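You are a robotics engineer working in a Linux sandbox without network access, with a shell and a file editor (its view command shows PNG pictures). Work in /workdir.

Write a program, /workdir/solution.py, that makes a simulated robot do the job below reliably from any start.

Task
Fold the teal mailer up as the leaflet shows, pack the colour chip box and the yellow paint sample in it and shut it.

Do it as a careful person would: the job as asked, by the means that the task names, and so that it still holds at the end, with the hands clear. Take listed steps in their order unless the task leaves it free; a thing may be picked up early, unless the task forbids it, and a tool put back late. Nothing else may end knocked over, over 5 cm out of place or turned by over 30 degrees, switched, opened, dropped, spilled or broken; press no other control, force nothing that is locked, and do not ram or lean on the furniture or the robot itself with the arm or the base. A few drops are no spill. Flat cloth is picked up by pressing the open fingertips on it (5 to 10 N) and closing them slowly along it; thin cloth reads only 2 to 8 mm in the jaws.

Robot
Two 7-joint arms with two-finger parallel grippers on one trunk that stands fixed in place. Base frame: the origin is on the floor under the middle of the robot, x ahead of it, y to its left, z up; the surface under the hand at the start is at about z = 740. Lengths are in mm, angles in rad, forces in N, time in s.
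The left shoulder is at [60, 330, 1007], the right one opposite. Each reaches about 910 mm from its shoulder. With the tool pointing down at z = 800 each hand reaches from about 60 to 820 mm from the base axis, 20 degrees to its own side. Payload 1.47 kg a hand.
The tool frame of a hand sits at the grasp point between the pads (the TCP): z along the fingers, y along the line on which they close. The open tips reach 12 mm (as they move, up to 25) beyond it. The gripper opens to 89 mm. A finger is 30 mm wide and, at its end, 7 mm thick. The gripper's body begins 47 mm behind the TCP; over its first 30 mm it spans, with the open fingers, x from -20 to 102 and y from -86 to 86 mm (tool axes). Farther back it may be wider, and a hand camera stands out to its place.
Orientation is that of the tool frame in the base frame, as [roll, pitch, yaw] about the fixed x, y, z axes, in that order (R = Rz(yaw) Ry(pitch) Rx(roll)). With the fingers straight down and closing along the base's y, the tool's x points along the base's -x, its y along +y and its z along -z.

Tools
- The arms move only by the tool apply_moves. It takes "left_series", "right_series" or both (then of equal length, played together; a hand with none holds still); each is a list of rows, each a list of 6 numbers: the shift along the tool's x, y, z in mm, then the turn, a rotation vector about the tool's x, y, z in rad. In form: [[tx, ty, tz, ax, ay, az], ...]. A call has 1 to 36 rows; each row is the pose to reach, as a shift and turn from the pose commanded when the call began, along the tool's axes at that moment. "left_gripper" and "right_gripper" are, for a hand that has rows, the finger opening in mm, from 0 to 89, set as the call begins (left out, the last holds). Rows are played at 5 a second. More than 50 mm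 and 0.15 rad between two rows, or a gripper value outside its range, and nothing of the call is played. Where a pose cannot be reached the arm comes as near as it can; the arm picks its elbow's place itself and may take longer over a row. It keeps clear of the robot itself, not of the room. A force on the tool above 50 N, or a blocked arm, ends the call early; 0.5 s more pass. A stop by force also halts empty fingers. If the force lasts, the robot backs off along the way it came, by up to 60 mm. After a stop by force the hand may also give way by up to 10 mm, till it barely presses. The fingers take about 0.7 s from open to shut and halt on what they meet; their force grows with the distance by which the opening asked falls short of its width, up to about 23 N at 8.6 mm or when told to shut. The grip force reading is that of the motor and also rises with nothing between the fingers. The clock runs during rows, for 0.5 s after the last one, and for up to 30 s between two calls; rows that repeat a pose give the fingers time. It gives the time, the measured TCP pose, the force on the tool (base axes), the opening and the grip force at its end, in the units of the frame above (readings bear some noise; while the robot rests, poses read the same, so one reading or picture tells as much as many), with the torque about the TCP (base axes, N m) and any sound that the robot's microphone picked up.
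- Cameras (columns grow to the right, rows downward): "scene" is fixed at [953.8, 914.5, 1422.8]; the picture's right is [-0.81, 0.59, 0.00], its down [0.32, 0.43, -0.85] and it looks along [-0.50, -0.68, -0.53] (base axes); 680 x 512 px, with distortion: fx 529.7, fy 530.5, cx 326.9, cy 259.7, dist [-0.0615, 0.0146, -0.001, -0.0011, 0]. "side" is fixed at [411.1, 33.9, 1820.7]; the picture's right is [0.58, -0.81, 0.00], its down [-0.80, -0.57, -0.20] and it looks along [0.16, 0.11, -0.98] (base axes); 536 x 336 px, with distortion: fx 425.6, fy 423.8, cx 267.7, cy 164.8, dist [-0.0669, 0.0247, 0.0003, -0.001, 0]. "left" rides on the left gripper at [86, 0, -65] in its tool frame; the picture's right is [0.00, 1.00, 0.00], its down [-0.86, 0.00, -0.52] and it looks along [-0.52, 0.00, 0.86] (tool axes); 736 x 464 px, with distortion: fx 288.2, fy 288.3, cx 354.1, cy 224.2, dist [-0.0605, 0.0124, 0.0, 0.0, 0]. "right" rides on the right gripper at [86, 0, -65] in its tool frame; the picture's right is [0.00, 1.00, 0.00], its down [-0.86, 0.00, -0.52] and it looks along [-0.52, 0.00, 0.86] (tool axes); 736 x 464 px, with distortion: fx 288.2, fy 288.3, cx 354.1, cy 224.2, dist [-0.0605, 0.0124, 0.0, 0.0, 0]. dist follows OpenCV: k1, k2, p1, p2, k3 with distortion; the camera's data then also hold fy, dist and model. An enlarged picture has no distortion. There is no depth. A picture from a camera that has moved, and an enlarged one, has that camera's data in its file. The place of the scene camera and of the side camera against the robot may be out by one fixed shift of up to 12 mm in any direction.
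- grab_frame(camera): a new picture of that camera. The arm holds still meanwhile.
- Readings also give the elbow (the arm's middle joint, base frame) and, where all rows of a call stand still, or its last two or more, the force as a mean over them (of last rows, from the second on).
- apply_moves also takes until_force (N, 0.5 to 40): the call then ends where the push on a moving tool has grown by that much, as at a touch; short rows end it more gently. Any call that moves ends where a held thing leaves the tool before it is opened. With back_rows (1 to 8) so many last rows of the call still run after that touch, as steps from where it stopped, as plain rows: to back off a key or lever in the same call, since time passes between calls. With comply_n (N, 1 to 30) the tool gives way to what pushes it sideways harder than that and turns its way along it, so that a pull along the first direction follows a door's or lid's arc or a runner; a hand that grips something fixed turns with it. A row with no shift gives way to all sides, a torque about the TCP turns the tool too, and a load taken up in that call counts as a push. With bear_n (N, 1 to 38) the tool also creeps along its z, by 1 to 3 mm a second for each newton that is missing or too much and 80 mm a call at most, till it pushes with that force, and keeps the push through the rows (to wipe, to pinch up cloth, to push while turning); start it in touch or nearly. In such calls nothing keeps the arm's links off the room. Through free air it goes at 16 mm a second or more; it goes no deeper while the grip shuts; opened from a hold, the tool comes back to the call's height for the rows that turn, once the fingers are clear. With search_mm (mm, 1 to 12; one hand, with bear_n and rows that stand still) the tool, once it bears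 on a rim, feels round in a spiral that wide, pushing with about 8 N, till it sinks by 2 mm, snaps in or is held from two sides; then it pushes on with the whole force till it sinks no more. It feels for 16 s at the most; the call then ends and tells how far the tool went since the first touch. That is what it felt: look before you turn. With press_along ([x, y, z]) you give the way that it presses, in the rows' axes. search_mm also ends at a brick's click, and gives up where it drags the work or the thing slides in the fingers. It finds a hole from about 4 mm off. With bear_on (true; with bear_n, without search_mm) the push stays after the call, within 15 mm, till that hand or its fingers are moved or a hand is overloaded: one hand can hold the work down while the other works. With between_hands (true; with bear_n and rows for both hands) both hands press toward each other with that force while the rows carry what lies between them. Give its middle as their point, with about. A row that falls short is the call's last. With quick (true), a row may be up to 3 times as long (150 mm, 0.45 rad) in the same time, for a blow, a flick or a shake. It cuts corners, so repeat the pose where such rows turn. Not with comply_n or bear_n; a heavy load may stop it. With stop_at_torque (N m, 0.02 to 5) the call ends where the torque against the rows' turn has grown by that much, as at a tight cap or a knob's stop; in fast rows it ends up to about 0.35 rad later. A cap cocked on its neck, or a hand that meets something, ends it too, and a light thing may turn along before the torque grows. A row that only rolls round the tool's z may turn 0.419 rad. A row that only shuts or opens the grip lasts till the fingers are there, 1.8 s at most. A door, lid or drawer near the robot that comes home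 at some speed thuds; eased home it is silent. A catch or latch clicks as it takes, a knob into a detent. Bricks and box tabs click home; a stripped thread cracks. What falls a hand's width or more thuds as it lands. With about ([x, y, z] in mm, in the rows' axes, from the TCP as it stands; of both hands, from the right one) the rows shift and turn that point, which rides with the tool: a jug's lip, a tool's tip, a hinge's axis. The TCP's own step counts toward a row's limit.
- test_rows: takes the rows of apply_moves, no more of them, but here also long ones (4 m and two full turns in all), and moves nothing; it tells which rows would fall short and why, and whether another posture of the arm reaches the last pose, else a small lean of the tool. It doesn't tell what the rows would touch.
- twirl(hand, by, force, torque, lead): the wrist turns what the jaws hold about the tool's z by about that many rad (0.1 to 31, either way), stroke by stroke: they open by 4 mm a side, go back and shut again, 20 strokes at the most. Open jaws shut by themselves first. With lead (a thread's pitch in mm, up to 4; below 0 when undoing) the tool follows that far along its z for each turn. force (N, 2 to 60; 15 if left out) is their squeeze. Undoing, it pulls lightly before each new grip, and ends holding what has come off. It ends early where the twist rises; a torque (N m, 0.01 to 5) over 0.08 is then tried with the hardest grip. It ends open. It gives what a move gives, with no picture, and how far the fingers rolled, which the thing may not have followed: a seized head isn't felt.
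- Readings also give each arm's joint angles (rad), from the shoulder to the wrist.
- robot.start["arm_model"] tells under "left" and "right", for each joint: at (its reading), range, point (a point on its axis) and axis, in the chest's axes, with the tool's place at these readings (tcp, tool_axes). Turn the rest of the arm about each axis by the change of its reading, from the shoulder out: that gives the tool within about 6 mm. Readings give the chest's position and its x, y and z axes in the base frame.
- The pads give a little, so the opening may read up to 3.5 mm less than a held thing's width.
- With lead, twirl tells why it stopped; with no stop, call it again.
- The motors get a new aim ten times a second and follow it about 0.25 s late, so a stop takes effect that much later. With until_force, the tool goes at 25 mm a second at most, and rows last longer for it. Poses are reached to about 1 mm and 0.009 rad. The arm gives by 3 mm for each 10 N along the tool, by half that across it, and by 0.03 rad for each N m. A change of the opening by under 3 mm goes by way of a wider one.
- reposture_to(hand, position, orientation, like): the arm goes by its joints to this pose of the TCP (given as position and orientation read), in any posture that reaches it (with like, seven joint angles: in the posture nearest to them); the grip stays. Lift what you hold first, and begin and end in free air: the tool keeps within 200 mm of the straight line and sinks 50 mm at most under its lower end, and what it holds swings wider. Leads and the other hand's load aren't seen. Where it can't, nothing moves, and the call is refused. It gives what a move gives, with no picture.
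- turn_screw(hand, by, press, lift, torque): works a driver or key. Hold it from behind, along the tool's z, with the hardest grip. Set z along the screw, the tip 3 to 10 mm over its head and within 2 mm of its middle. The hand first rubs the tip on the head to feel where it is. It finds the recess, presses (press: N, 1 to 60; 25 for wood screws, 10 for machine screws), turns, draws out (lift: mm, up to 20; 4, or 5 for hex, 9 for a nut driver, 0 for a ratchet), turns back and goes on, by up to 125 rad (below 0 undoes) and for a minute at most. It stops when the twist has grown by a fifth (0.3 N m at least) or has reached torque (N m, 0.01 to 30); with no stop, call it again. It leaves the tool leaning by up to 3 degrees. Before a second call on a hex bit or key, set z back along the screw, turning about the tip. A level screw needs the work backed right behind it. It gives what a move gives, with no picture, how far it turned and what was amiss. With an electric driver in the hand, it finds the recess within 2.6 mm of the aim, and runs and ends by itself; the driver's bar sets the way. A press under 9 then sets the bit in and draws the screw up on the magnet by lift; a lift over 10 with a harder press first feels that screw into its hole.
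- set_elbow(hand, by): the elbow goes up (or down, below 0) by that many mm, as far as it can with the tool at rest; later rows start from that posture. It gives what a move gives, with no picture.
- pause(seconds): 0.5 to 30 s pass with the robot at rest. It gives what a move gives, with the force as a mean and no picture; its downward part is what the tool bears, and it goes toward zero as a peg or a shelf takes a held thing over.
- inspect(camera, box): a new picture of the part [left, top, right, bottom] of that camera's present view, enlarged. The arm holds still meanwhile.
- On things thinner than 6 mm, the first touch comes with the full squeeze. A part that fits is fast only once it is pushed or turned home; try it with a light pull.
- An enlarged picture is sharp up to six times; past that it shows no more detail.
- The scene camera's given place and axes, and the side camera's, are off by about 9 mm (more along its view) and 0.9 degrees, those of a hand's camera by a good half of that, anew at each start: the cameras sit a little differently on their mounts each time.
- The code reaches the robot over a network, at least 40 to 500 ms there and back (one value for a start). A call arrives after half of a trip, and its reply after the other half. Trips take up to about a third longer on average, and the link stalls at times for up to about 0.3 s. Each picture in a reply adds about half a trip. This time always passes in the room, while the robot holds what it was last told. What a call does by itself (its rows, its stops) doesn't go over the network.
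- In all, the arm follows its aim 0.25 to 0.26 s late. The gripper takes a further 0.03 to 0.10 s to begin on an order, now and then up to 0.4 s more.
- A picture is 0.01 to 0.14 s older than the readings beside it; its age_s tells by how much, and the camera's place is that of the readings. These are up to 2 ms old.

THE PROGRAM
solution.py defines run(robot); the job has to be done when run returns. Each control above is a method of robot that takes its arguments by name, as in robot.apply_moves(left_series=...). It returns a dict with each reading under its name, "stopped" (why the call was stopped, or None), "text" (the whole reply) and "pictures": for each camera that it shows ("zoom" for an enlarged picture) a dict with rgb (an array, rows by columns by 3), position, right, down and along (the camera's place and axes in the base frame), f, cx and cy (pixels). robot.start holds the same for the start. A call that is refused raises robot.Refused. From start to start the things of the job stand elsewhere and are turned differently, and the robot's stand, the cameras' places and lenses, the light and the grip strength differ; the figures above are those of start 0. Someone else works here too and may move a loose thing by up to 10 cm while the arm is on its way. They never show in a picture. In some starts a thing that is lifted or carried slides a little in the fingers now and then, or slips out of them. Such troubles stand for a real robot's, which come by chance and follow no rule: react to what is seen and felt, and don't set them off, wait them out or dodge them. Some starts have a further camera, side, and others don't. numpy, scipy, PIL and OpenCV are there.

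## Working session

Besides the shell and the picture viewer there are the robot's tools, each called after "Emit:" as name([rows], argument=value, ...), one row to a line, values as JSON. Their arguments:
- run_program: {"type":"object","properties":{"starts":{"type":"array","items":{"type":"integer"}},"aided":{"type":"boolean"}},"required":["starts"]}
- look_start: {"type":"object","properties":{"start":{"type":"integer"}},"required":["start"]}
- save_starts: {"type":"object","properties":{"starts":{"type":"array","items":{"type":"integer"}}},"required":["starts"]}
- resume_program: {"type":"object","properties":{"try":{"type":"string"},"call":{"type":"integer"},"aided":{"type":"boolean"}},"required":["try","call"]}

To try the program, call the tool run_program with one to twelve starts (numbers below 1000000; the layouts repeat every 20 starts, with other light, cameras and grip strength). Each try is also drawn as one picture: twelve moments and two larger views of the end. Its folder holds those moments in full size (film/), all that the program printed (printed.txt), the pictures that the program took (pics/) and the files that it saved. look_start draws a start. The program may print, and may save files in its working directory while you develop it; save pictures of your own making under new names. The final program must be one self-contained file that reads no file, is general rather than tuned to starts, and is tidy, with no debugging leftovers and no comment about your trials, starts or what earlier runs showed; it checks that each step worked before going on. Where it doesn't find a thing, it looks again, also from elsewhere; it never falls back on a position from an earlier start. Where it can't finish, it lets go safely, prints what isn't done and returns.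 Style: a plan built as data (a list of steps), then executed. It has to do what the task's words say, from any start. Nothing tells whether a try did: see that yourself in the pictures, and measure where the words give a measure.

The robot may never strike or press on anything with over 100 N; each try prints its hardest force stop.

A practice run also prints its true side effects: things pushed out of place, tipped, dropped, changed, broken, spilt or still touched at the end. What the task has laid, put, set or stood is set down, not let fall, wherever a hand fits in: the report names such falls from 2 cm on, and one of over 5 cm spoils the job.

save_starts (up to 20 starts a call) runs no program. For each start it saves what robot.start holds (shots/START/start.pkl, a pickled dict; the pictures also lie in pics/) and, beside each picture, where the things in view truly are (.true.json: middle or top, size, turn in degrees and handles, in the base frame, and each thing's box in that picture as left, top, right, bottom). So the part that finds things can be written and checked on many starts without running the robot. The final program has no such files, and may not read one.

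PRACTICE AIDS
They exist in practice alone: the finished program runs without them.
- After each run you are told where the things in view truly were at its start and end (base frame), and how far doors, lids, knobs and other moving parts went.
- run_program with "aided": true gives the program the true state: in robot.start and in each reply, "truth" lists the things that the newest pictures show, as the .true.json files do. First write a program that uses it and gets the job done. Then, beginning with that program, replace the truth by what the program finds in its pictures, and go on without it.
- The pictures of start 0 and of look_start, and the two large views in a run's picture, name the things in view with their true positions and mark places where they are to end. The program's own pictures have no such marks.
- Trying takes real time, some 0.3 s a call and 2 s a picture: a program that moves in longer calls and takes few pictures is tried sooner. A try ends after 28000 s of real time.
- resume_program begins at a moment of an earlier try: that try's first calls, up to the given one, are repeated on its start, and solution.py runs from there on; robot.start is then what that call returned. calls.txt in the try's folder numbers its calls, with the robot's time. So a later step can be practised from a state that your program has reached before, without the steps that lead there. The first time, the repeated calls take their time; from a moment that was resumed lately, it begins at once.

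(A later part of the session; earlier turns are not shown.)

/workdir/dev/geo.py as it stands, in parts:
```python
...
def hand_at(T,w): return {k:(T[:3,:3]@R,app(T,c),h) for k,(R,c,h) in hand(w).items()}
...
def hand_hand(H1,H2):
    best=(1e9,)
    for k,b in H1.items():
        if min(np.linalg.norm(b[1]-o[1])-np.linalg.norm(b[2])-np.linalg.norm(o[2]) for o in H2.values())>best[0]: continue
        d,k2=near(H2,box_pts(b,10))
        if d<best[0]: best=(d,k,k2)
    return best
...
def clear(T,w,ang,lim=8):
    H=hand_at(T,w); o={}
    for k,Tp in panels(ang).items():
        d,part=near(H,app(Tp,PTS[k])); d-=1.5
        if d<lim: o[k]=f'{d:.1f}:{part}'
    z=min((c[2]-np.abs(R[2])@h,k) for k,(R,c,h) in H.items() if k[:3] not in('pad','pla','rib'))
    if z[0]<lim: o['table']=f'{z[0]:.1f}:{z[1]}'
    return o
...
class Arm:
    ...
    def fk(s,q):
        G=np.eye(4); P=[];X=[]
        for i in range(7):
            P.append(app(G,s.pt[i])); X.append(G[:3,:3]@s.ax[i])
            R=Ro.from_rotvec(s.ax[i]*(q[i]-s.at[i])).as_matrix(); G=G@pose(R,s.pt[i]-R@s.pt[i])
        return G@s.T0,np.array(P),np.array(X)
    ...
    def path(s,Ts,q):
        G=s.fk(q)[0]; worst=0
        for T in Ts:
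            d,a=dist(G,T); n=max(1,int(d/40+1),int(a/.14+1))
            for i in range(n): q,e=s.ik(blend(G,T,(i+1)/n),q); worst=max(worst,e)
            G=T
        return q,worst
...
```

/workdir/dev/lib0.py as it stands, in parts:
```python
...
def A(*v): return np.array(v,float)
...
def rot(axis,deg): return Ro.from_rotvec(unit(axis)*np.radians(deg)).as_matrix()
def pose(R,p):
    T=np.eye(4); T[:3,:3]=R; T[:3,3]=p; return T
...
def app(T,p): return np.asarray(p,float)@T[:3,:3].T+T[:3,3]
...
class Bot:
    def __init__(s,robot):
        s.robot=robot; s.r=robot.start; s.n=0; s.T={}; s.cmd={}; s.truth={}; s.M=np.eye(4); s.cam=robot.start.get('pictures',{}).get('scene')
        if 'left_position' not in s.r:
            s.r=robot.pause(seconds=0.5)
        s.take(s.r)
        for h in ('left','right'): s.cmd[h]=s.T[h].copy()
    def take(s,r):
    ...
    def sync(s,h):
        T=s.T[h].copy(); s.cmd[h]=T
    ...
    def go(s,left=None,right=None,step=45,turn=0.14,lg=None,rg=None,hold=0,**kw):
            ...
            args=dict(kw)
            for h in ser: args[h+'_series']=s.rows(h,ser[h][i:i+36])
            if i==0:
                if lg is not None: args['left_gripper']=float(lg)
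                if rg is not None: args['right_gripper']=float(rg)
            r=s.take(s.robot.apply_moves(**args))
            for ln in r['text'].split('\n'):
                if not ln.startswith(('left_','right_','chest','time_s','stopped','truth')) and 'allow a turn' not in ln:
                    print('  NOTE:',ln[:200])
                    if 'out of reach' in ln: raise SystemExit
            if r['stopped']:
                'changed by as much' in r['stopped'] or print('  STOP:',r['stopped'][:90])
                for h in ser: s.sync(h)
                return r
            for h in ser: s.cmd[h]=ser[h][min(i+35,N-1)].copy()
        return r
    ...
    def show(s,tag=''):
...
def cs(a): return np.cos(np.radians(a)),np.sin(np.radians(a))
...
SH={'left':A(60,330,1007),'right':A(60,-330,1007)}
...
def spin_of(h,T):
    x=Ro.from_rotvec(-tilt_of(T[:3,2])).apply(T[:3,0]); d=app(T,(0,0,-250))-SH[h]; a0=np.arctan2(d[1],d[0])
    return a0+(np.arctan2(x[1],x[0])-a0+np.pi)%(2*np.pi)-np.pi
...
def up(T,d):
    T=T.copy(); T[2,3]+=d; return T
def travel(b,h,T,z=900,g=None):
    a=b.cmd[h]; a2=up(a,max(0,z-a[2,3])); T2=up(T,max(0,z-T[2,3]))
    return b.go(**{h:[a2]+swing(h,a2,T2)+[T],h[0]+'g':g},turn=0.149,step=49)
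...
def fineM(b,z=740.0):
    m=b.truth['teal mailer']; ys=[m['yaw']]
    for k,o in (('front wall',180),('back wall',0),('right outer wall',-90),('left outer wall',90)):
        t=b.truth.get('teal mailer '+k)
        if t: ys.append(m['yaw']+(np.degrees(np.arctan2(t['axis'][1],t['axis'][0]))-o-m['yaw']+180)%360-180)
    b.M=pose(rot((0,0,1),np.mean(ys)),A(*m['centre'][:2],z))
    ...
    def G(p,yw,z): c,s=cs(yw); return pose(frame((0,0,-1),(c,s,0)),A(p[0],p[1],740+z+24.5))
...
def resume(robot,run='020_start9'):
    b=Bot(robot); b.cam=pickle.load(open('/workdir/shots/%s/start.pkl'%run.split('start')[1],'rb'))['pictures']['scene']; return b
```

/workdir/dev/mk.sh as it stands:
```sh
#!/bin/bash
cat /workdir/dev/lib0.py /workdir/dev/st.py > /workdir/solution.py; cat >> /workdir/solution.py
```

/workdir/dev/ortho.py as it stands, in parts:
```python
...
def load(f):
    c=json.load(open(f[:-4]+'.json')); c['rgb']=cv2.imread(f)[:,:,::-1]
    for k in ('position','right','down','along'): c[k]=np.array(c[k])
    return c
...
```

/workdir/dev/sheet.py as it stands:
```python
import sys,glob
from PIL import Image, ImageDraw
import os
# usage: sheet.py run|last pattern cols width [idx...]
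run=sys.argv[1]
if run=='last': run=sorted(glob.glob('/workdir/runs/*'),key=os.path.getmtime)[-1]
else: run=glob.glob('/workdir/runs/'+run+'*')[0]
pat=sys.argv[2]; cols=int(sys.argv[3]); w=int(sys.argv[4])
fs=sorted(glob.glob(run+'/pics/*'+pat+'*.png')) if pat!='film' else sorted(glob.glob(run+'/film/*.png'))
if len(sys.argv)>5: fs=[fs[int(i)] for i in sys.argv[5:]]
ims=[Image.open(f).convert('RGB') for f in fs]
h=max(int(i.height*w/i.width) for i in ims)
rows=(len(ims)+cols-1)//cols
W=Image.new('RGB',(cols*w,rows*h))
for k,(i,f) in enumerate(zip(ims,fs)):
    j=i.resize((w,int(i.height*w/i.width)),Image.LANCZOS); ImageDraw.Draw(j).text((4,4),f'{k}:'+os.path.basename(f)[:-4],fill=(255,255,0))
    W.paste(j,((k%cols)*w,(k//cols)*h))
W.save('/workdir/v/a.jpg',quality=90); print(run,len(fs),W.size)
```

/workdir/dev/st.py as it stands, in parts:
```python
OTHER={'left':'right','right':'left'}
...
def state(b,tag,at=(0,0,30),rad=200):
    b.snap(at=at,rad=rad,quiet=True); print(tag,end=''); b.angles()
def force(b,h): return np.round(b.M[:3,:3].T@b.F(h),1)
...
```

```bash
cd /workdir && ls runs && ls runs/022_start9 && cat runs/022_start9/calls.txt | cut -c1-150 | head -60 && python3 dev/sheet.py 022 zoom 4 400
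```

```text
002_start5
003_start17
004_start13
005_start13
006_start9
007_start9
008_start9
009_start9
010_start9
011_start9
012_start9
013_start9
014_start9
015_start9
016_start9
017_start9
018_start9
019_start9
020_start9
021_start9
022_start9
023_start9
calls.txt
film
film.png
pics
printed.txt
solution.py
1 4.8 s apply_moves
2 7.2 s apply_moves
3 11.0 s apply_moves
4 13.0 s apply_moves
5 14.8 s apply_moves
6 17.8 s apply_moves
7 22.3 s apply_moves
8 27.8 s apply_moves
9 30.4 s apply_moves
10 32.6 s apply_moves
11 33.8 s apply_moves
12 35.9 s apply_moves
13 42.0 s apply_moves
14 44.7 s apply_moves
15 45.3 s inspect
16 47.6 s apply_moves
17 49.8 s apply_moves
18 51.8 s apply_moves
19 53.0 s apply_moves
20 59.1 s apply_moves
21 59.6 s inspect
22 68.0 s apply_moves
23 68.6 s inspect
24 72.5 s apply_moves
25 73.0 s inspect
26 76.3 s apply_moves
27 79.2 s apply_moves
28 80.7 s apply_moves
29 81.2 s inspect
30 85.7 s apply_moves
31 89.0 s apply_moves
32 94.9 s apply_moves
33 96.3 s apply_moves
34 99.4 s apply_moves
35 106.4 s apply_moves
36 106.9 s inspect
37 111.4 s apply_moves
38 112.0 s inspect
39 115.2 s apply_moves
40 115.7 s inspect
41 117.8 s apply_moves
42 118.4 s inspect
43 120.2 s apply_moves
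44 120.8 s inspect
45 124.3 s apply_moves
46 125.8 s apply_moves
47 127.3 s apply_moves
48 127.8 s inspect
/workdir/runs/022_start9 11 (1600, 903)
```

View /workdir/v/a.jpg

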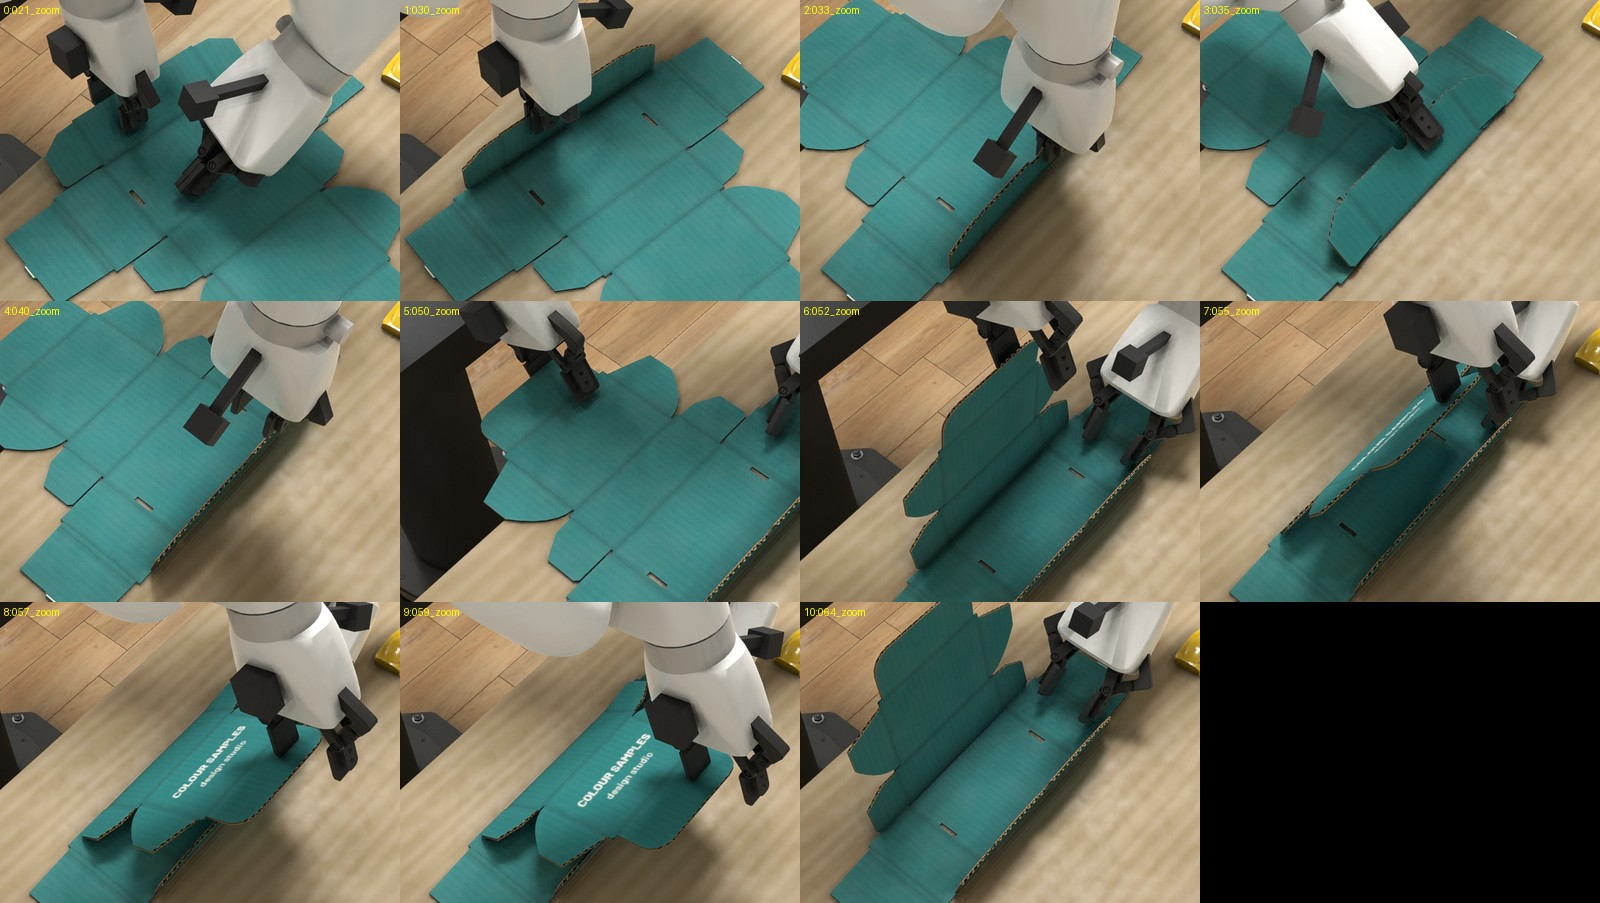

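View /workdir/start0/pics/000_scene.png

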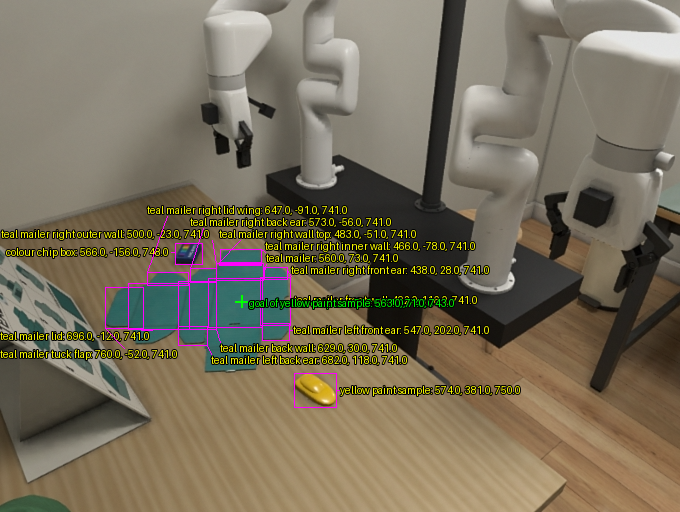

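```bash
cd /workdir && python3 - <<'EOF'
import pickle, numpy as np
from PIL import Image, ImageDraw
W=Image.new('RGB',(5*400,4*301))
for s in range(20):
    d=pickle.load(open(f'shots/{s}/start.pkl','rb'))
    im=Image.fromarray(d['pictures']['scene']['rgb']); k=400/im.width
    im=im.resize((400,int(im.height*k))); ImageDraw.Draw(im).text((4,4),str(s),fill=(255,255,0))
    W.paste(im,((s%5)*400,(s//5)*301))
    print(s,np.round(d['left_position']),np.round(d['right_position']),np.round(d['pictures']['scene']['position']),'side' in d['pictures'] and np.round(d['pictures']['side']['position']), d['pictures']['scene']['rgb'].shape, np.round(d['left_elbow']),np.round(d['right_elbow']))
W.save('v/a.jpg',quality=88)
EOF
```

```text
0 [ 308.  644. 1039.] [ 451. -102.  989.] [ 954.  914. 1423.] [ 411.   34. 1821.] (512, 680, 3) [  23.  325. 1304.] [  89. -312. 1306.]
1 [ 352.  604. 1080.] [ 498. -242.  996.] [  -6.  678. 1946.] [ 428.   66. 1837.] (512, 680, 3) [  50.  302. 1304.] [  96. -376. 1300.]
2 [460. 272. 997.] [ 440. -143. 1037.] [ 492.  719. 1566.] [ 347. -159. 1777.] (512, 680, 3) [  88.  482. 1262.] [  92. -394. 1296.]
3 [ 388.  253. 1084.] [ 454.  -90. 1015.] [ 953.  415. 1656.] [ 408. -116. 1828.] (512, 680, 3) [  18.  456. 1274.] [  92. -310. 1302.]
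4 [ 349.  607. 1046.] [ 436. -154. 1038.] [ 568.  875. 1537.] [ 201.  132. 1831.] (512, 680, 3) [  50.  304. 1301.] [  89. -406. 1290.]
5 [ 448.  118. 1009.] [ 569. -344. 1016.] [ 176.  550. 1399.] [ 654. -166. 1773.] (512, 680, 3) [  81.  326. 1304.] [ 171. -492. 1231.]
6 [ 450.  108. 1034.] [ 327. -628. 1030.] [ 110. -536. 1684.] [ 118.  -12. 2160.] (512, 680, 3) [  78.  319. 1304.] [  50. -307. 1306.]
7 [578. 321. 985.] [ 439. -148.  992.] [ 926. 1020. 1552.] [  69.  -18. 2110.] (512, 680, 3) [ 195.  505. 1205.] [  95. -392. 1296.]
8 [ 480.  363. 1030.] [453. -96. 976.] [   0.  656. 1384.] [ 318. -136. 1711.] (512, 680, 3) [  66.  275. 1298.] [  94. -310. 1300.]
9 [ 468.  248. 1029.] [ 443. -134. 1041.] [ 820. -350. 1550.] [ 338.   86. 1696.] (512, 680, 3) [  79.  421. 1292.] [  76. -348. 1303.]
10 [ 407.  324. 1048.] [ 522.  -10. 1016.] [ 729. -282. 1582.] [ 112.  267. 2029.] (512, 680, 3) [  16.  483. 1258.] [ 187. -276. 1271.]
11 [493. 114. 981.] [ 252. -552. 1015.] [1110. -443. 1634.] [ 332. -292. 1830.] (512, 680, 3) [ 121.  303. 1298.] [ -42. -239. 1274.]
12 [446. 123. 993.] [ 464. -282. 1014.] [1032. -404. 1630.] [ 392.  -82. 1813.] (512, 680, 3) [  76.  328. 1303.] [  68. -436. 1285.]
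13 [468. 224. 992.] [ 439. -147.  995.] [ 184.  615. 1366.] [ 223.  -55. 1672.] (512, 680, 3) [  89.  415. 1289.] [  95. -394. 1297.]
14 [ 448.  114. 1019.] [ 502. -303.  983.] [ 817.  313. 1595.] [ 443. -268. 1750.] (512, 680, 3) [  77.  322. 1304.] [  98. -435. 1282.]
15 [ 406.  222. 1030.] [ 378. -101. 1072.] [  47.  936. 1647.] [ 319.   56. 1705.] (512, 680, 3) [  12.  384. 1296.] [  44. -364. 1300.]
16 [576. 263. 997.] [ 532. -198.  988.] [1147. -215. 1465.] [ 476.  -41. 1674.] (512, 680, 3) [ 188.  445. 1253.] [ 128. -315. 1294.]
17 [476. 636. 993.] [ 423. -189. 1083.] [ 281.  644. 1679.] [ 190.  307. 2156.] (512, 680, 3) [ 137.  383. 1290.] [  82. -441. 1284.]
18 [ 470.  228. 1004.] [ 430. -170. 1039.] [ 246.  633. 1374.] [ 449. -104. 1734.] (512, 680, 3) [  86.  415. 1291.] [  85. -426. 1285.]
19 [ 404.  226. 1083.] [ 306. -491. 1006.] [ 270.  655. 1551.] [ 380. -348. 1823.] (512, 680, 3) [  12.  384. 1296.] [   7. -187. 1264.]
```

View /workdir/v/a.jpg

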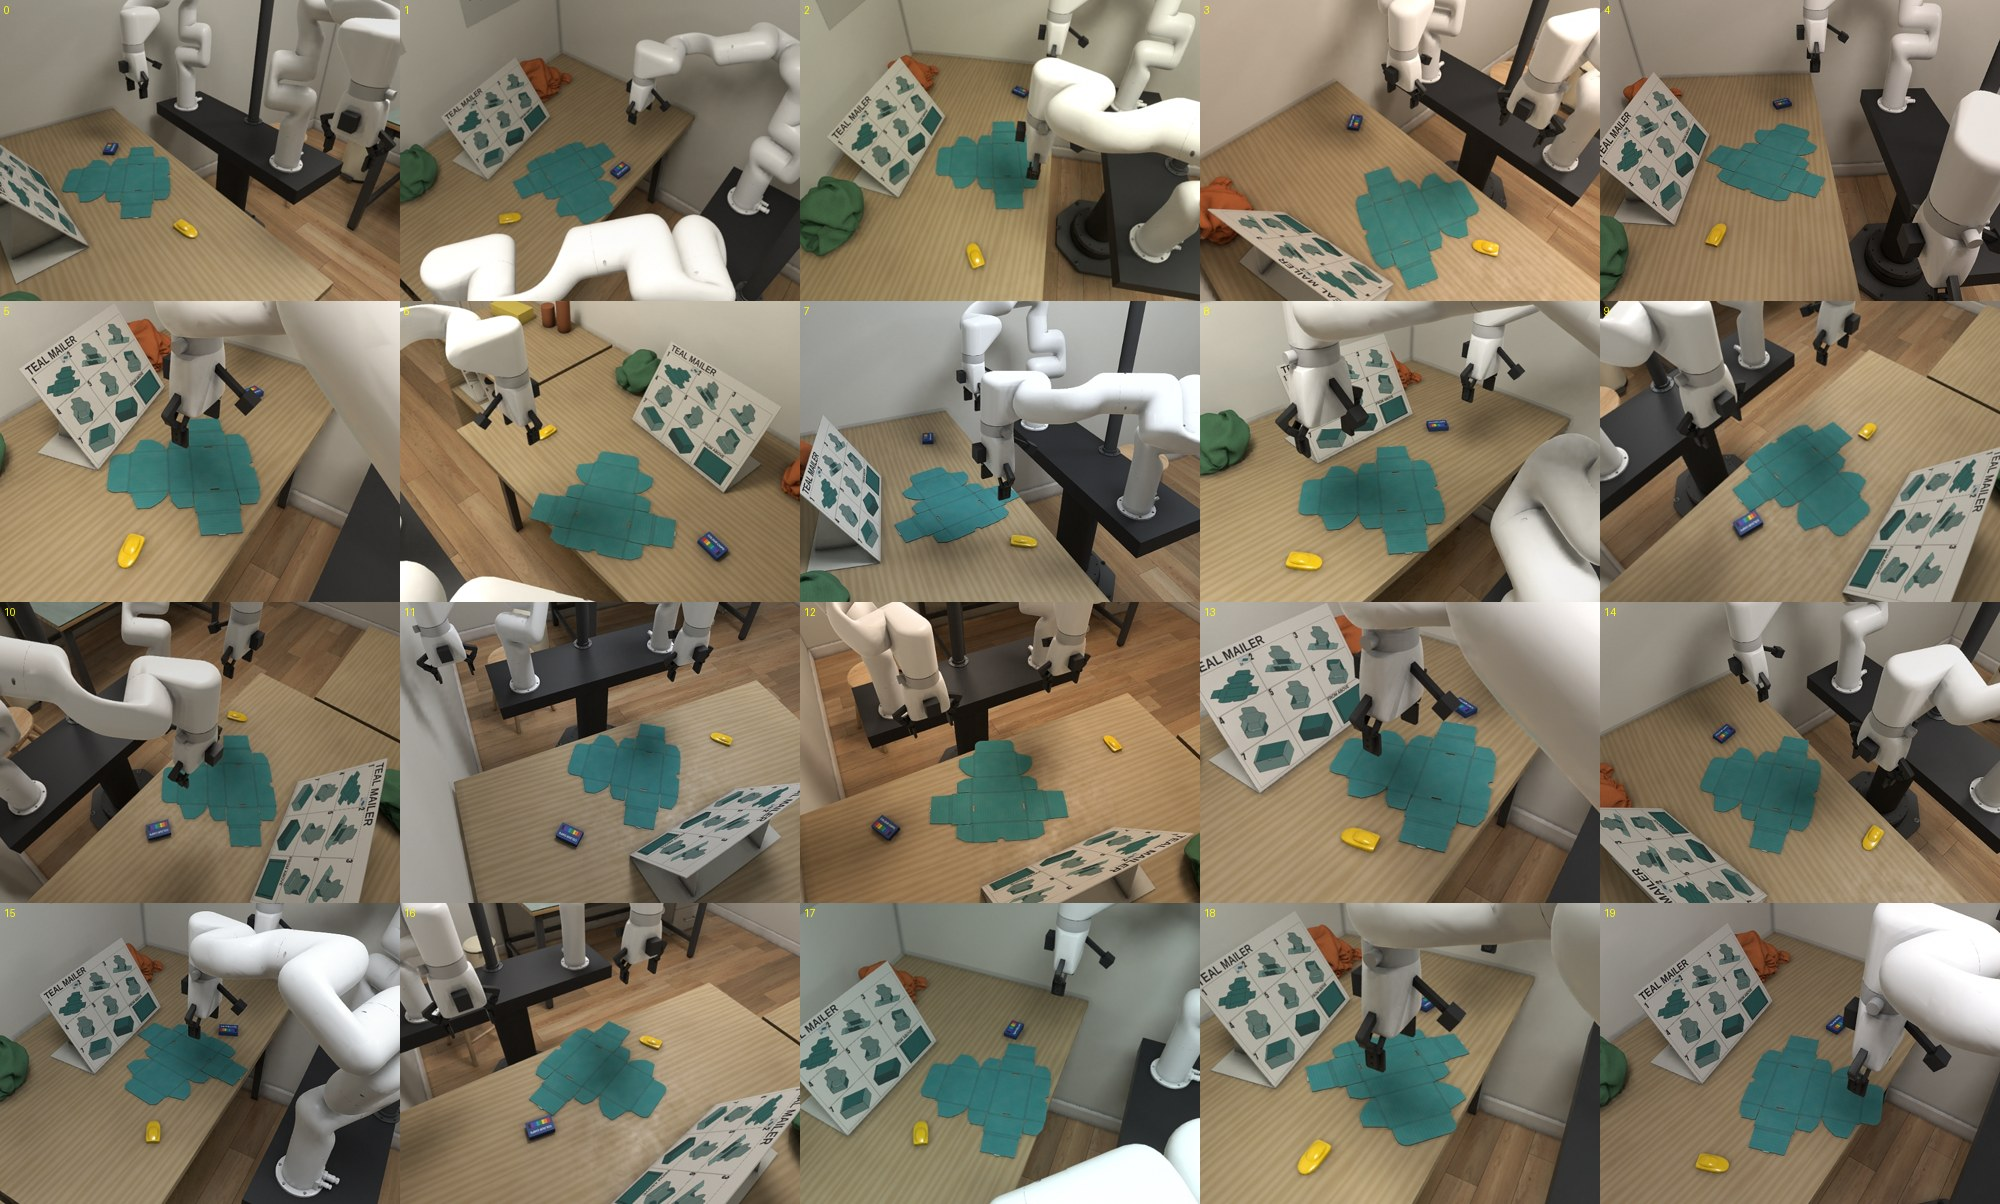

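```bash
cd /workdir && cat dev/ortho.py | head -40; python3 - <<'EOF'
import pickle, numpy as np, cv2
def proj(c,P):
    d=P-np.array(c['position']); z=d@np.array(c['along']); x=d@np.array(c['right'])/z; y=d@np.array(c['down'])/z
    k=c.get('dist',[0]*5); r2=x*x+y*y; g=1+k[0]*r2+k[1]*r2*r2
    xd=x*g+2*k[2]*x*y+k[3]*(r2+2*x*x); yd=y*g+k[2]*(r2+2*y*y)+2*k[3]*x*y
    u=c['cx']+c['f']*xd; v=c['cy']+c.get('fy',c['f'])*yd
    u[(z<=0)|(r2>3)]=-1
    return u.astype(np.float32),v.astype(np.float32)
xs=np.arange(1150,250,-4.); ys=np.arange(800,-950,-4.)
P=np.stack([*np.meshgrid(xs,ys,indexing='ij'),np.full((len(xs),len(ys)),740.)],-1)
ims=[]
for s in range(20):
    d=pickle.load(open(f'shots/{s}/start.pkl','rb'))
    c=d['pictures']['scene']; u,v=proj(c,P); im=cv2.remap(c['rgb'],u,v,cv2.INTER_LINEAR)
    c=d['pictures']['side']; u,v=proj(c,P); im2=cv2.remap(c['rgb'],u,v,cv2.INTER_LINEAR)
    m=im.sum(2)==0; im[m]=im2[m]
    for y in (-500,-600,-700,-800,0,500,600):
        cv2.line(im,(int((800-y)/4),0),(int((800-y)/4),len(xs)),(255,0,0) if y else (0,0,255),1)
    for x in (400,800): cv2.line(im,(0,int((1150-x)/4)),(len(ys),int((1150-x)/4)),(255,255,0),1)
    cv2.putText(im,str(s),(3,14),0,0.5,(255,255,255),1); ims.append(im)
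W=np.vstack([np.hstack(ims[i*4:i*4+4]) for i in range(5)])
cv2.imwrite('v/a.jpg',W[...,::-1]); print(W.shape)
EOF
```

```text
import numpy as np, cv2, json, sys
def load(f):
    c=json.load(open(f[:-4]+'.json')); c['rgb']=cv2.imread(f)[:,:,::-1]
    for k in ('position','right','down','along'): c[k]=np.array(c[k])
    return c
def project(c,P):
    d=P-c['position']; z=d@c['along']; x=d@c['right']/z; y=d@c['down']/z
    if 'dist' in c:
        k1,k2,p1,p2,k3=c['dist']; r=x*x+y*y; s=1+r*(k1+r*(k2+r*k3))
        x,y=x*s+2*p1*x*y+p2*(r+2*x*x),y*s+p1*(r+2*y*y)+2*p2*x*y
    return np.stack([c['cx']+c['f']*x,c['cy']+c.get('fy',c['f'])*y],-1)
def ortho(c,M,x0,x1,y0,y1,z,s):
    X,Y=np.meshgrid(np.arange(x0,x1,1/s),np.arange(y1,y0,-1/s))
    P=np.stack([X,Y,X*0+z],-1)@M[:3,:3].T+M[:3,3]
    uv=project(c,P).astype(np.float32)
    return cv2.remap(np.ascontiguousarray(c['rgb']),uv[...,0],uv[...,1],cv2.INTER_CUBIC)
(1125, 1752, 3)
```

View /workdir/v/a.jpg

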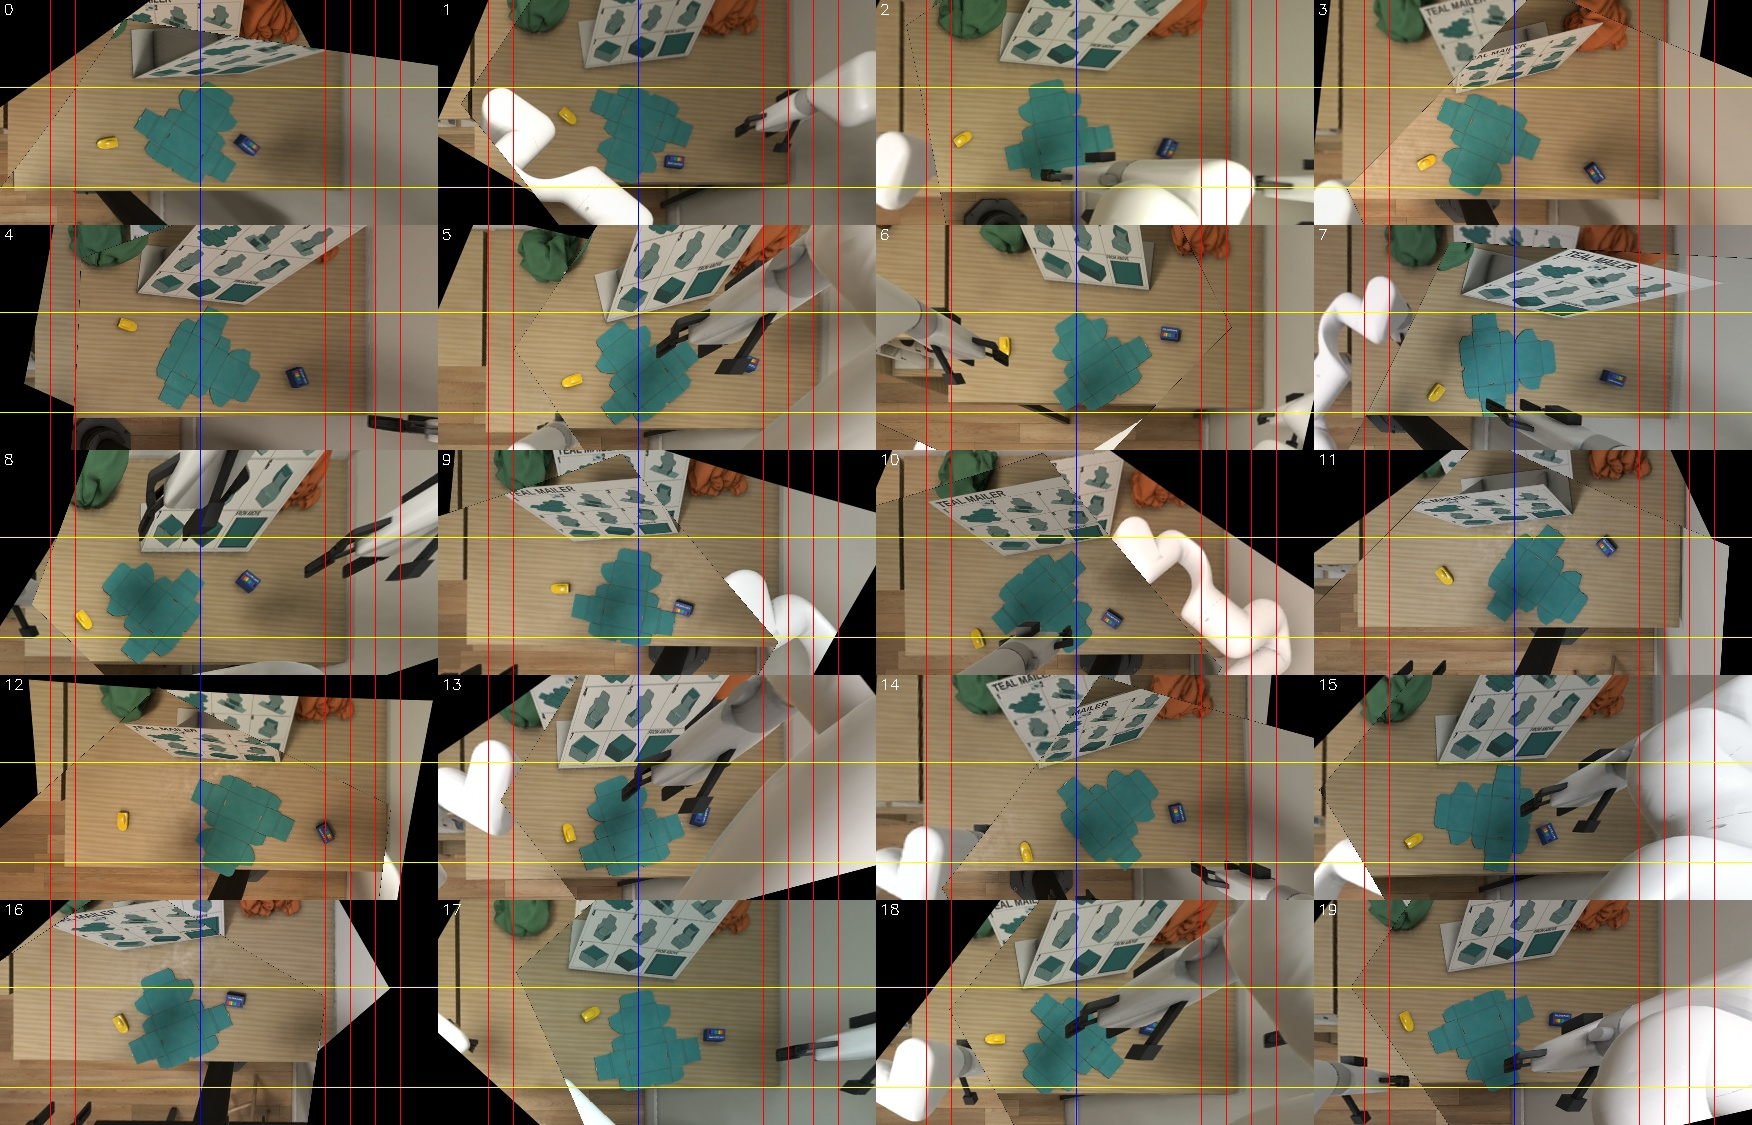

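```bash
cd /workdir
cat > /tmp/t1.py <<'EOF'
import sys; sys.path.insert(0,'/workdir/dev')
from geo import *
M=pose(rot((0,0,1),90),A(540,0,740))
def W(s,x,y,z,l,w=0,off=(0,0,0)):
    c,sn=cs(l); return P((s*x,y,z),z=(-s*sn,0,-c),x=(0,-1,0),w=w,off=off)
def ear_path(s,q,Wd,l=55,z=26):
    out=[]
    for om,dx,dy in ((0,36,14),(0,36,2),(20,35,-10),(45,29,-25),(70,17,-38),(85,8,-52),(95,1,-57),(110,-8,-59),(125,-16,-57),(135,-22,-55)):
        yh=51.5+z/np.tan(np.radians(Wd))
        out.append((om,W(s,79.7+dx+3,q*(yh+dy+15),z,l)))
    return out
def grip_front(sh,Wd=78,lean=25,x=38,r=30):
    c,s=cs(Wd); u=A(0,-c,s); cl,sl=cs(lean)
    return P(A(sh*x,-51.5,1.5)+r*u,z=-(u*cl+A(sh,0,0)*sl),x=(sh,0,0))
s=-1
Hh=hand_at(grip_front(-s),3)
print(clear(grip_front(-s),3,{'front wall':78,'back wall':75,'lid':6}))
for q,n in ((1,'back'),(-1,'front')):
    for om,T in ear_path(s,q,76):
        ang={'front wall':76,'back wall':76,'lid':6,f'left {n} ear':om}
        if q<0: ang['left back ear']=75
        print(n,om,clear(T,0,ang),np.round(hand_hand(hand_at(T,0),Hh)[0]))
arm=Arm('right'); q0=np.array([0.525,-0.068,0.002,2.056,0,1.155,0.5])
for T in [W(s,130,0,150,0),W(s,130,80,26,55),W(s,58,-20,26,55),W(s,200,0,25,50),W(s,90,0,100,45),W(s,60,-8,20,0)]:
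    q0,e=arm.path([M@T],q0); G,Pj,X=arm.fk(q0); print(np.round(q0,2),round(e,4),Pj[3],Pj[5])
EOF
python3 /tmp/t1.py; python3 -c "
import pickle,numpy as np
m=pickle.load(open('/workdir/shots/0/start.pkl','rb'))['arm_model']['right']
for k,v in m.items(): print(k,np.round(v,2).tolist())"
```

```text
{'front wall': '-0.0:pad+'}
back 0 {} 187.0
back 0 {'left back ear': '-2.1:plate-'} 179.0
back 20 {'left back ear': '0.4:plate-'} 171.0
back 45 {'left back ear': '1.7:plate-'} 158.0
back 70 {'left back ear': '2.2:plate-'} 141.0
back 85 {'left back ear': '2.7:plate-'} 127.0
back 95 {'left back ear': '2.3:plate-'} 118.0
back 110 {'left back ear': '1.5:plate-'} 109.0
back 125 {'left back ear': '1.5:pad-'} 103.0
back 135 {'left back ear': '1.3:pad-'} 99.0
front 0 {} 140.0
front 0 {'left front ear': '-2.1:plate-'} 140.0
front 20 {'left front ear': '0.5:plate-'} 139.0
front 45 {'left front ear': '1.5:plate-'} 133.0
front 70 {'left front ear': '1.9:plate-'} 121.0
front 85 {'left front ear': '2.7:plate-'} 114.0
front 95 {'left front ear': '2.2:plate-'} 108.0
front 110 {'left front ear': '1.5:plate-'} 99.0
front 125 {'left front ear': '1.3:plate-'} 91.0
front 135 {'left front ear': '1.2:pad-'} 85.0
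[ 0.5  0.2 -0.1  1.9  0.   1.   0.4] 0.0 [ 164.2 -282.8 1281.8] [ 469.5 -158.4 1161.1]
[ 0.   0.4  0.   2.4  1.3  1.  -1.1] 0.0004 [ 217.1 -325.7 1259.8] [ 423.9 -313.7  976.3]
[ 0.1  0.6  0.1  2.   1.3  0.9 -0.9] 0.0 [ 268.8 -301.8 1217.2] [ 511.1 -246.7  969.1]
[-0.   0.5 -0.1  2.1  1.1  1.1 -0.9] 0.0 [ 249.9 -338.7 1236. ] [ 494.5 -368.5  985.9]
[ 0.2  0.3  0.   2.1  1.1  0.9 -0.6] 0.0 [ 198.8 -304.3 1269.1] [ 477.4 -251.2 1062.2]
[ 0.7  0.6 -0.2  1.9  0.2  0.8  0.4] 0.0003 [ 215.7 -210.4 1230.7] [ 477.6  -88.7 1031.1]
at [0.53, -0.07, 0.0, 2.06, 0.0, 1.15, -2.61]
range [[-3.05, 3.05], [-2.02, 2.06], [-3.05, 3.05], [-0.05, 3.16], [-3.05, 3.05], [-1.66, 3.11], [-3.05, 3.05]]
point [[60.0, -330.0, 0.0], [60.0, -330.0, 0.0], [42.6, -340.1, 292.3], [87.9, -313.7, 295.9], [385.7, -140.4, 228.4], [385.7, -140.4, 228.4], [451.4, -102.2, 131.4]]
axis [[0.0, 0.0, 1.0], [-0.5, 0.87, 0.0], [-0.06, -0.03, 1.0], [-0.5, 0.86, -0.0], [0.79, 0.46, -0.4], [-0.5, 0.86, -0.0], [0.0, 0.0, -1.0]]Traceback (most recent call last):
  File "<string>", line 4, in <module>
    for k,v in m.items(): print(k,np.round(v,2).tolist())
                                  ~~~~~~~~^^^^^
    return _wrapfunc(a, 'round', decimals=decimals, out=out)
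    return _wrapit(obj, method, *args, **kwds)
    result = getattr(arr, method)(*args, **kwds)
numpy._core._exceptions._UFuncOutputCastingError: Cannot cast ufunc 'multiply' output from dtype('float64') to dtype('bool') with casting rule 'same_kind'
```

```bash
cd /workdir && python3 - <<'EOF'
s=open('dev/lib0.py').read()
s=s.replace("""                    print('  NOTE:',ln[:200])
""","""                    if ln[:60] not in s.seen: print('  NOTE:',ln[:200]); s.seen.add(ln[:60])
""").replace("s.robot=robot; s.r=robot.start;","s.seen=set(); s.robot=robot; s.r=robot.start;")
s=s.replace("""            if r['stopped']:
                'changed""","""            if r['right_elbow'][1]<-415: print('  ELBOW',r['right_elbow'])
            if r['stopped']:
                'changed""")
s+='''
def repost(b,h,T):
    d=app(T,(0,0,-270))-SH[h]; j1=np.arctan2(d[1],d[0]); j7=(j1-spin_of(h,T)+np.pi)%(2*np.pi)-np.pi
    r=b.take(b.robot.reposture_to(hand=h,position=T[:3,3].tolist(),orientation=Ro.from_matrix(T[:3,:3]).as_euler('xyz').tolist(),like=[float(j1),0.2,0.0,2.0,0.0,1.0,float(j7)]))
    b.sync(h); print('repost',h,np.round(r[h+'_joint angles'],2).tolist(),r[h+'_elbow'],r['stopped'])
'''
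open('dev/lib0.py','w').write(s)
EOF
cat >> dev/st.py <<'EOF'
HAND={1:'left',-1:'right'}
def Wk(b,s,x,y,z,l,w=0,off=(0,0,0)):
    c,sn=cs(l); return b.P((s*x,y,z),z=(-s*sn,0,-c),x=(0,-1,0),w=w,off=off)
def grip_front(b,sh,Wd=78,lean=25,x=38,r=30,back=0):
    c,s=cs(Wd); u=A(0,-c,s); cl,sl=cs(lean); z=-(u*cl+A(sh,0,0)*sl)
    return b.P(A(sh*x,-51.5,1.5)+r*u-back*z,z=z,x=(sh,0,0))
def hold_front(b,sh):
    h=HAND[sh]; travel(b,h,grip_front(b,sh,back=60),g=40,z=1000)
    b.go(**{h:grip_front(b,sh)},step=20); b.go(**G(h,0),hold=4); b.show('front held')
def ear(b,s,q,Wd=76,l=55,z=26):
    h=HAND[s]; yh=51.5+z/np.tan(np.radians(Wd))
    E=lambda dx,dy,dz=0: Wk(b,s,82.7+dx,q*(yh+dy+15),z+dz,l)
    b.go(**{h:[E(75,14,25),E(36,14)]},step=30)
    b.go(**{h:[E(*p) for p in ((36,2),(35,-10),(29,-25),(17,-38),(8,-52),(1,-57),(-8,-59),(-16,-57),(-24,-55))]},step=10,hold=1)
    print(force(b,h),force(b,OTHER[h])); state(b,'ear over',(s*70,0,30),130)
    b.go(**{h:[E(-8,-59),E(45,-59),E(75,-59,25)]},step=20); state(b,'ear rest',(s*70,0,30),130)
EOF
dev/mk.sh <<'EOF'
def run(robot):
    b=resume(robot,'022_start9'); b.M=pose(rot((0,0,1),91),A(536,1,740)); state(b,'start'); fineM(b)
    print(b.r['right_joint angles'],b.r['left_joint angles'])
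    b.go(left=up(b.cmd['left'],200),right=up(b.cmd['right'],30))
    repost(b,'right',Wk(b,-1,190,0,230,0))
    hold_front(b,1); state(b,'held')
    b.go(right=[Wk(b,-1,190,0,120,55)])
    ear(b,-1,1); ear(b,-1,-1,78)
    print(b.r['right_joint angles'],b.r['right_elbow'])
EOF
```

```text
(no output)
```

Emit:
resume_program(try="022_start9", call=48, aided=true)

```text
start 9: the program ran to its end; ended at 166 s after 18 calls; force stops 0; side effects: sample box front is still touched; picture: runs/024_start9/film.png
truly, at the start (base frame, mm): teal mailer middle [504.0, 56.0, 741.0], turned -100.0 degrees; colour chip box middle [534.0, -185.0, 748.0], turned -107.0 degrees; teal mailer inside top [508.0, 55.0, 743.0], turned -100.0 degrees; yellow paint sample middle [611.0, 310.0, 750.0], turned 91.0 degrees; teal mailer left inner wall middle [536.0, 231.0, 741.0], turned to -0.0 degrees (shut 90.0, open 0.0); teal mailer left wall top middle [531.0, 199.0, 741.0], turned to -0.0 degrees (shut 90.0, open 0.0); teal mailer left front ear middle [445.0, 171.0, 741.0], turned to -0.0 degrees (shut 90.0, open 0.0); teal mailer right inner wall middle [472.0, -119.0, 741.0], turned to -0.0 degrees (shut 90.0, open 0.0); teal mailer left outer wall middle [525.0, 167.0, 741.0], turned to -0.0 degrees (shut 90.0, open 0.0); teal mailer right wall top middle [478.0, -87.0, 741.0], turned to -0.0 degrees (shut 90.0, open 0.0); teal mailer right outer wall middle [484.0, -55.0, 741.0], turned to -0.0 degrees (shut 90.0, open 0.0); teal mailer right front ear middle [407.0, -30.0, 741.0], turned to -0.0 degrees (shut 90.0, open 0.0); teal mailer right back ear middle [564.0, -59.0, 741.0], turned to 0.0 degrees (shut 90.0, open 0.0); teal mailer left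 back ear middle [601.0, 142.0, 741.0], turned to 0.0 degrees (shut 90.0, open 0.0); teal mailer front wall middle [425.0, 71.0, 741.0], turned to 0.0 degrees (shut 90.0, open 0.0); teal mailer right lid wing middle [645.0, -65.0, 741.0], turned to 0.0 degrees (shut 90.0, open 0.0)
truly, at the end (base frame, mm): teal mailer middle [537.0, 8.0, 743.0], turned 90.0 degrees; colour chip box middle [661.0, -401.0, 748.0], turned 180.0 degrees; teal mailer inside top [533.0, 8.0, 745.0], turned 90.0 degrees; yellow paint sample middle [611.0, 310.0, 750.0], turned 91.0 degrees; teal mailer front wall middle [594.0, 7.0, 772.0], turned to 77.5 degrees (shut 90.0, open 0.0); teal mailer right front ear middle [595.0, 110.0, 773.0], turned to -0.9 degrees (shut 90.0, open 0.0); teal mailer left inner wall middle [535.0, -169.0, 742.0], turned to 0.2 degrees (shut 90.0, open 0.0); teal mailer left wall top middle [536.0, -138.0, 742.0], turned to -0.1 degrees (shut 90.0, open 0.0); teal mailer left front ear middle [590.0, -95.0, 769.0], turned to 8.7 degrees (shut 90.0, open 0.0); teal mailer left outer wall middle [536.0, -105.0, 742.0], turned to 1.4 degrees (shut 90.0, open 0.0); teal mailer right outer wall middle [538.0, 121.0, 746.0], turned to 0.1 degrees (shut 90.0, open 0.0); teal mailer right wall top middle [538.0, 154.0, 747.0], turned to 0.9 degrees (shut 90.0, open 0.0); teal mailer left back ear middle [456.0, -93.0, 742.0], turned to 1.4 degrees (shut 90.0, open 0.0); teal mailer right inner wall middle [538.0, 186.0, 748.0], turned to -0.0 degrees (shut 90.0, open 0.0); teal mailer back wall middle [455.0, 9.0, 743.0], turned to -0.1 degrees (shut 90.0, open 0.0); teal mailer right back ear middle [458.0, 111.0, 746.0], turned to 1.2 degrees (shut 90.0, open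 0.0)
truly, parts that move: teal mailer left inner wall turns from 90 (shut) to 0 (open) degrees: -0 at the start, -0 to 0.7 on the way, 0.2 at the end; teal mailer left wall top turns from 90 (shut) to 0 (open) degrees: -0 at the start, -0.1 to 1.7 on the way, -0.1 at the end; teal mailer left front ear turns from 90 (shut) to 0 (open) degrees: -0 at the start, -1 to 8.7 on the way, 8.7 at the end; teal mailer right inner wall turns from 90 (shut) to 0 (open) degrees: -0 at the start, -0 to -0 on the way, -0 at the end; teal mailer left outer wall turns from 90 (shut) to 0 (open) degrees: -0 at the start, -1.8 to 2.8 on the way, 1.4 at the end; teal mailer right wall top turns from 90 (shut) to 0 (open) degrees: -0 at the start, -0 to 1 on the way, 0.9 at the end; teal mailer right outer wall turns from 90 (shut) to 0 (open) degrees: -0 at the start, -0.1 to 1.4 on the way, 0.1 at the end; teal mailer right front ear turns from 90 (shut) to 0 (open) degrees: -0 at the start, -1 to -0 on the way, -0.9 at the end
start      front wall=76; BASE [ 2. -1.  2.] yaw 90.0 tilt 0
[1.248, 0.026, -0.473, 1.941, -0.302, 0.949, -0.562] [0.78, 0.698, -0.784, 2.046, 1.518, 1.316, -2.491]
  NOTE: stops so far: 1
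repost right [0.44, 0.08, -0.15, 1.87, 0.02, 1.19, 0.27] [132.2, -304.9, 1295.5] None
[front held] t=140.1 | L tip[ 37.3 -58.5  31.2] e[-0.6 -0.9  0.6] F[-0.1  0.1  0.1] w3.0 | R tip[-190.1   -0.1  233.4] e[ 0.7 -0.1  0.3] F[ 0.   0.  -0.1] w59.9
held      front wall=78; BASE [-0.  0.  2.] yaw 90.0 tilt 0
[-32.6  14.2   6.9] [ 27.9 -16.5   5.2]
ear over      left back ear=3; front wall=85; left outer wall=3; BASE [ 27.8 -26.2   6. ] yaw 95.0 tilt 3
ear rest      front wall=78; BASE [-1.  0.  4.] yaw 91.0 tilt 1
[-27.    0.8  14.6] [17.7  2.3  6.5]
ear over      left front ear=9; front wall=78; left outer wall=2; BASE [25.  -0.2  5. ] yaw 86.0 tilt 2
ear rest      front wall=78; left front ear=9; BASE [ 5. -0.  3.] yaw 90.0 tilt 1
[0.096, 0.518, -0.14, 2.032, 1.222, 1.148, -0.911] [251.8, -317.5, 1236.1]
```

```bash
cd /workdir && python3 dev/sheet.py last zoom 3 500
```

```text
/workdir/runs/024_start9 7 (1500, 1131)
```

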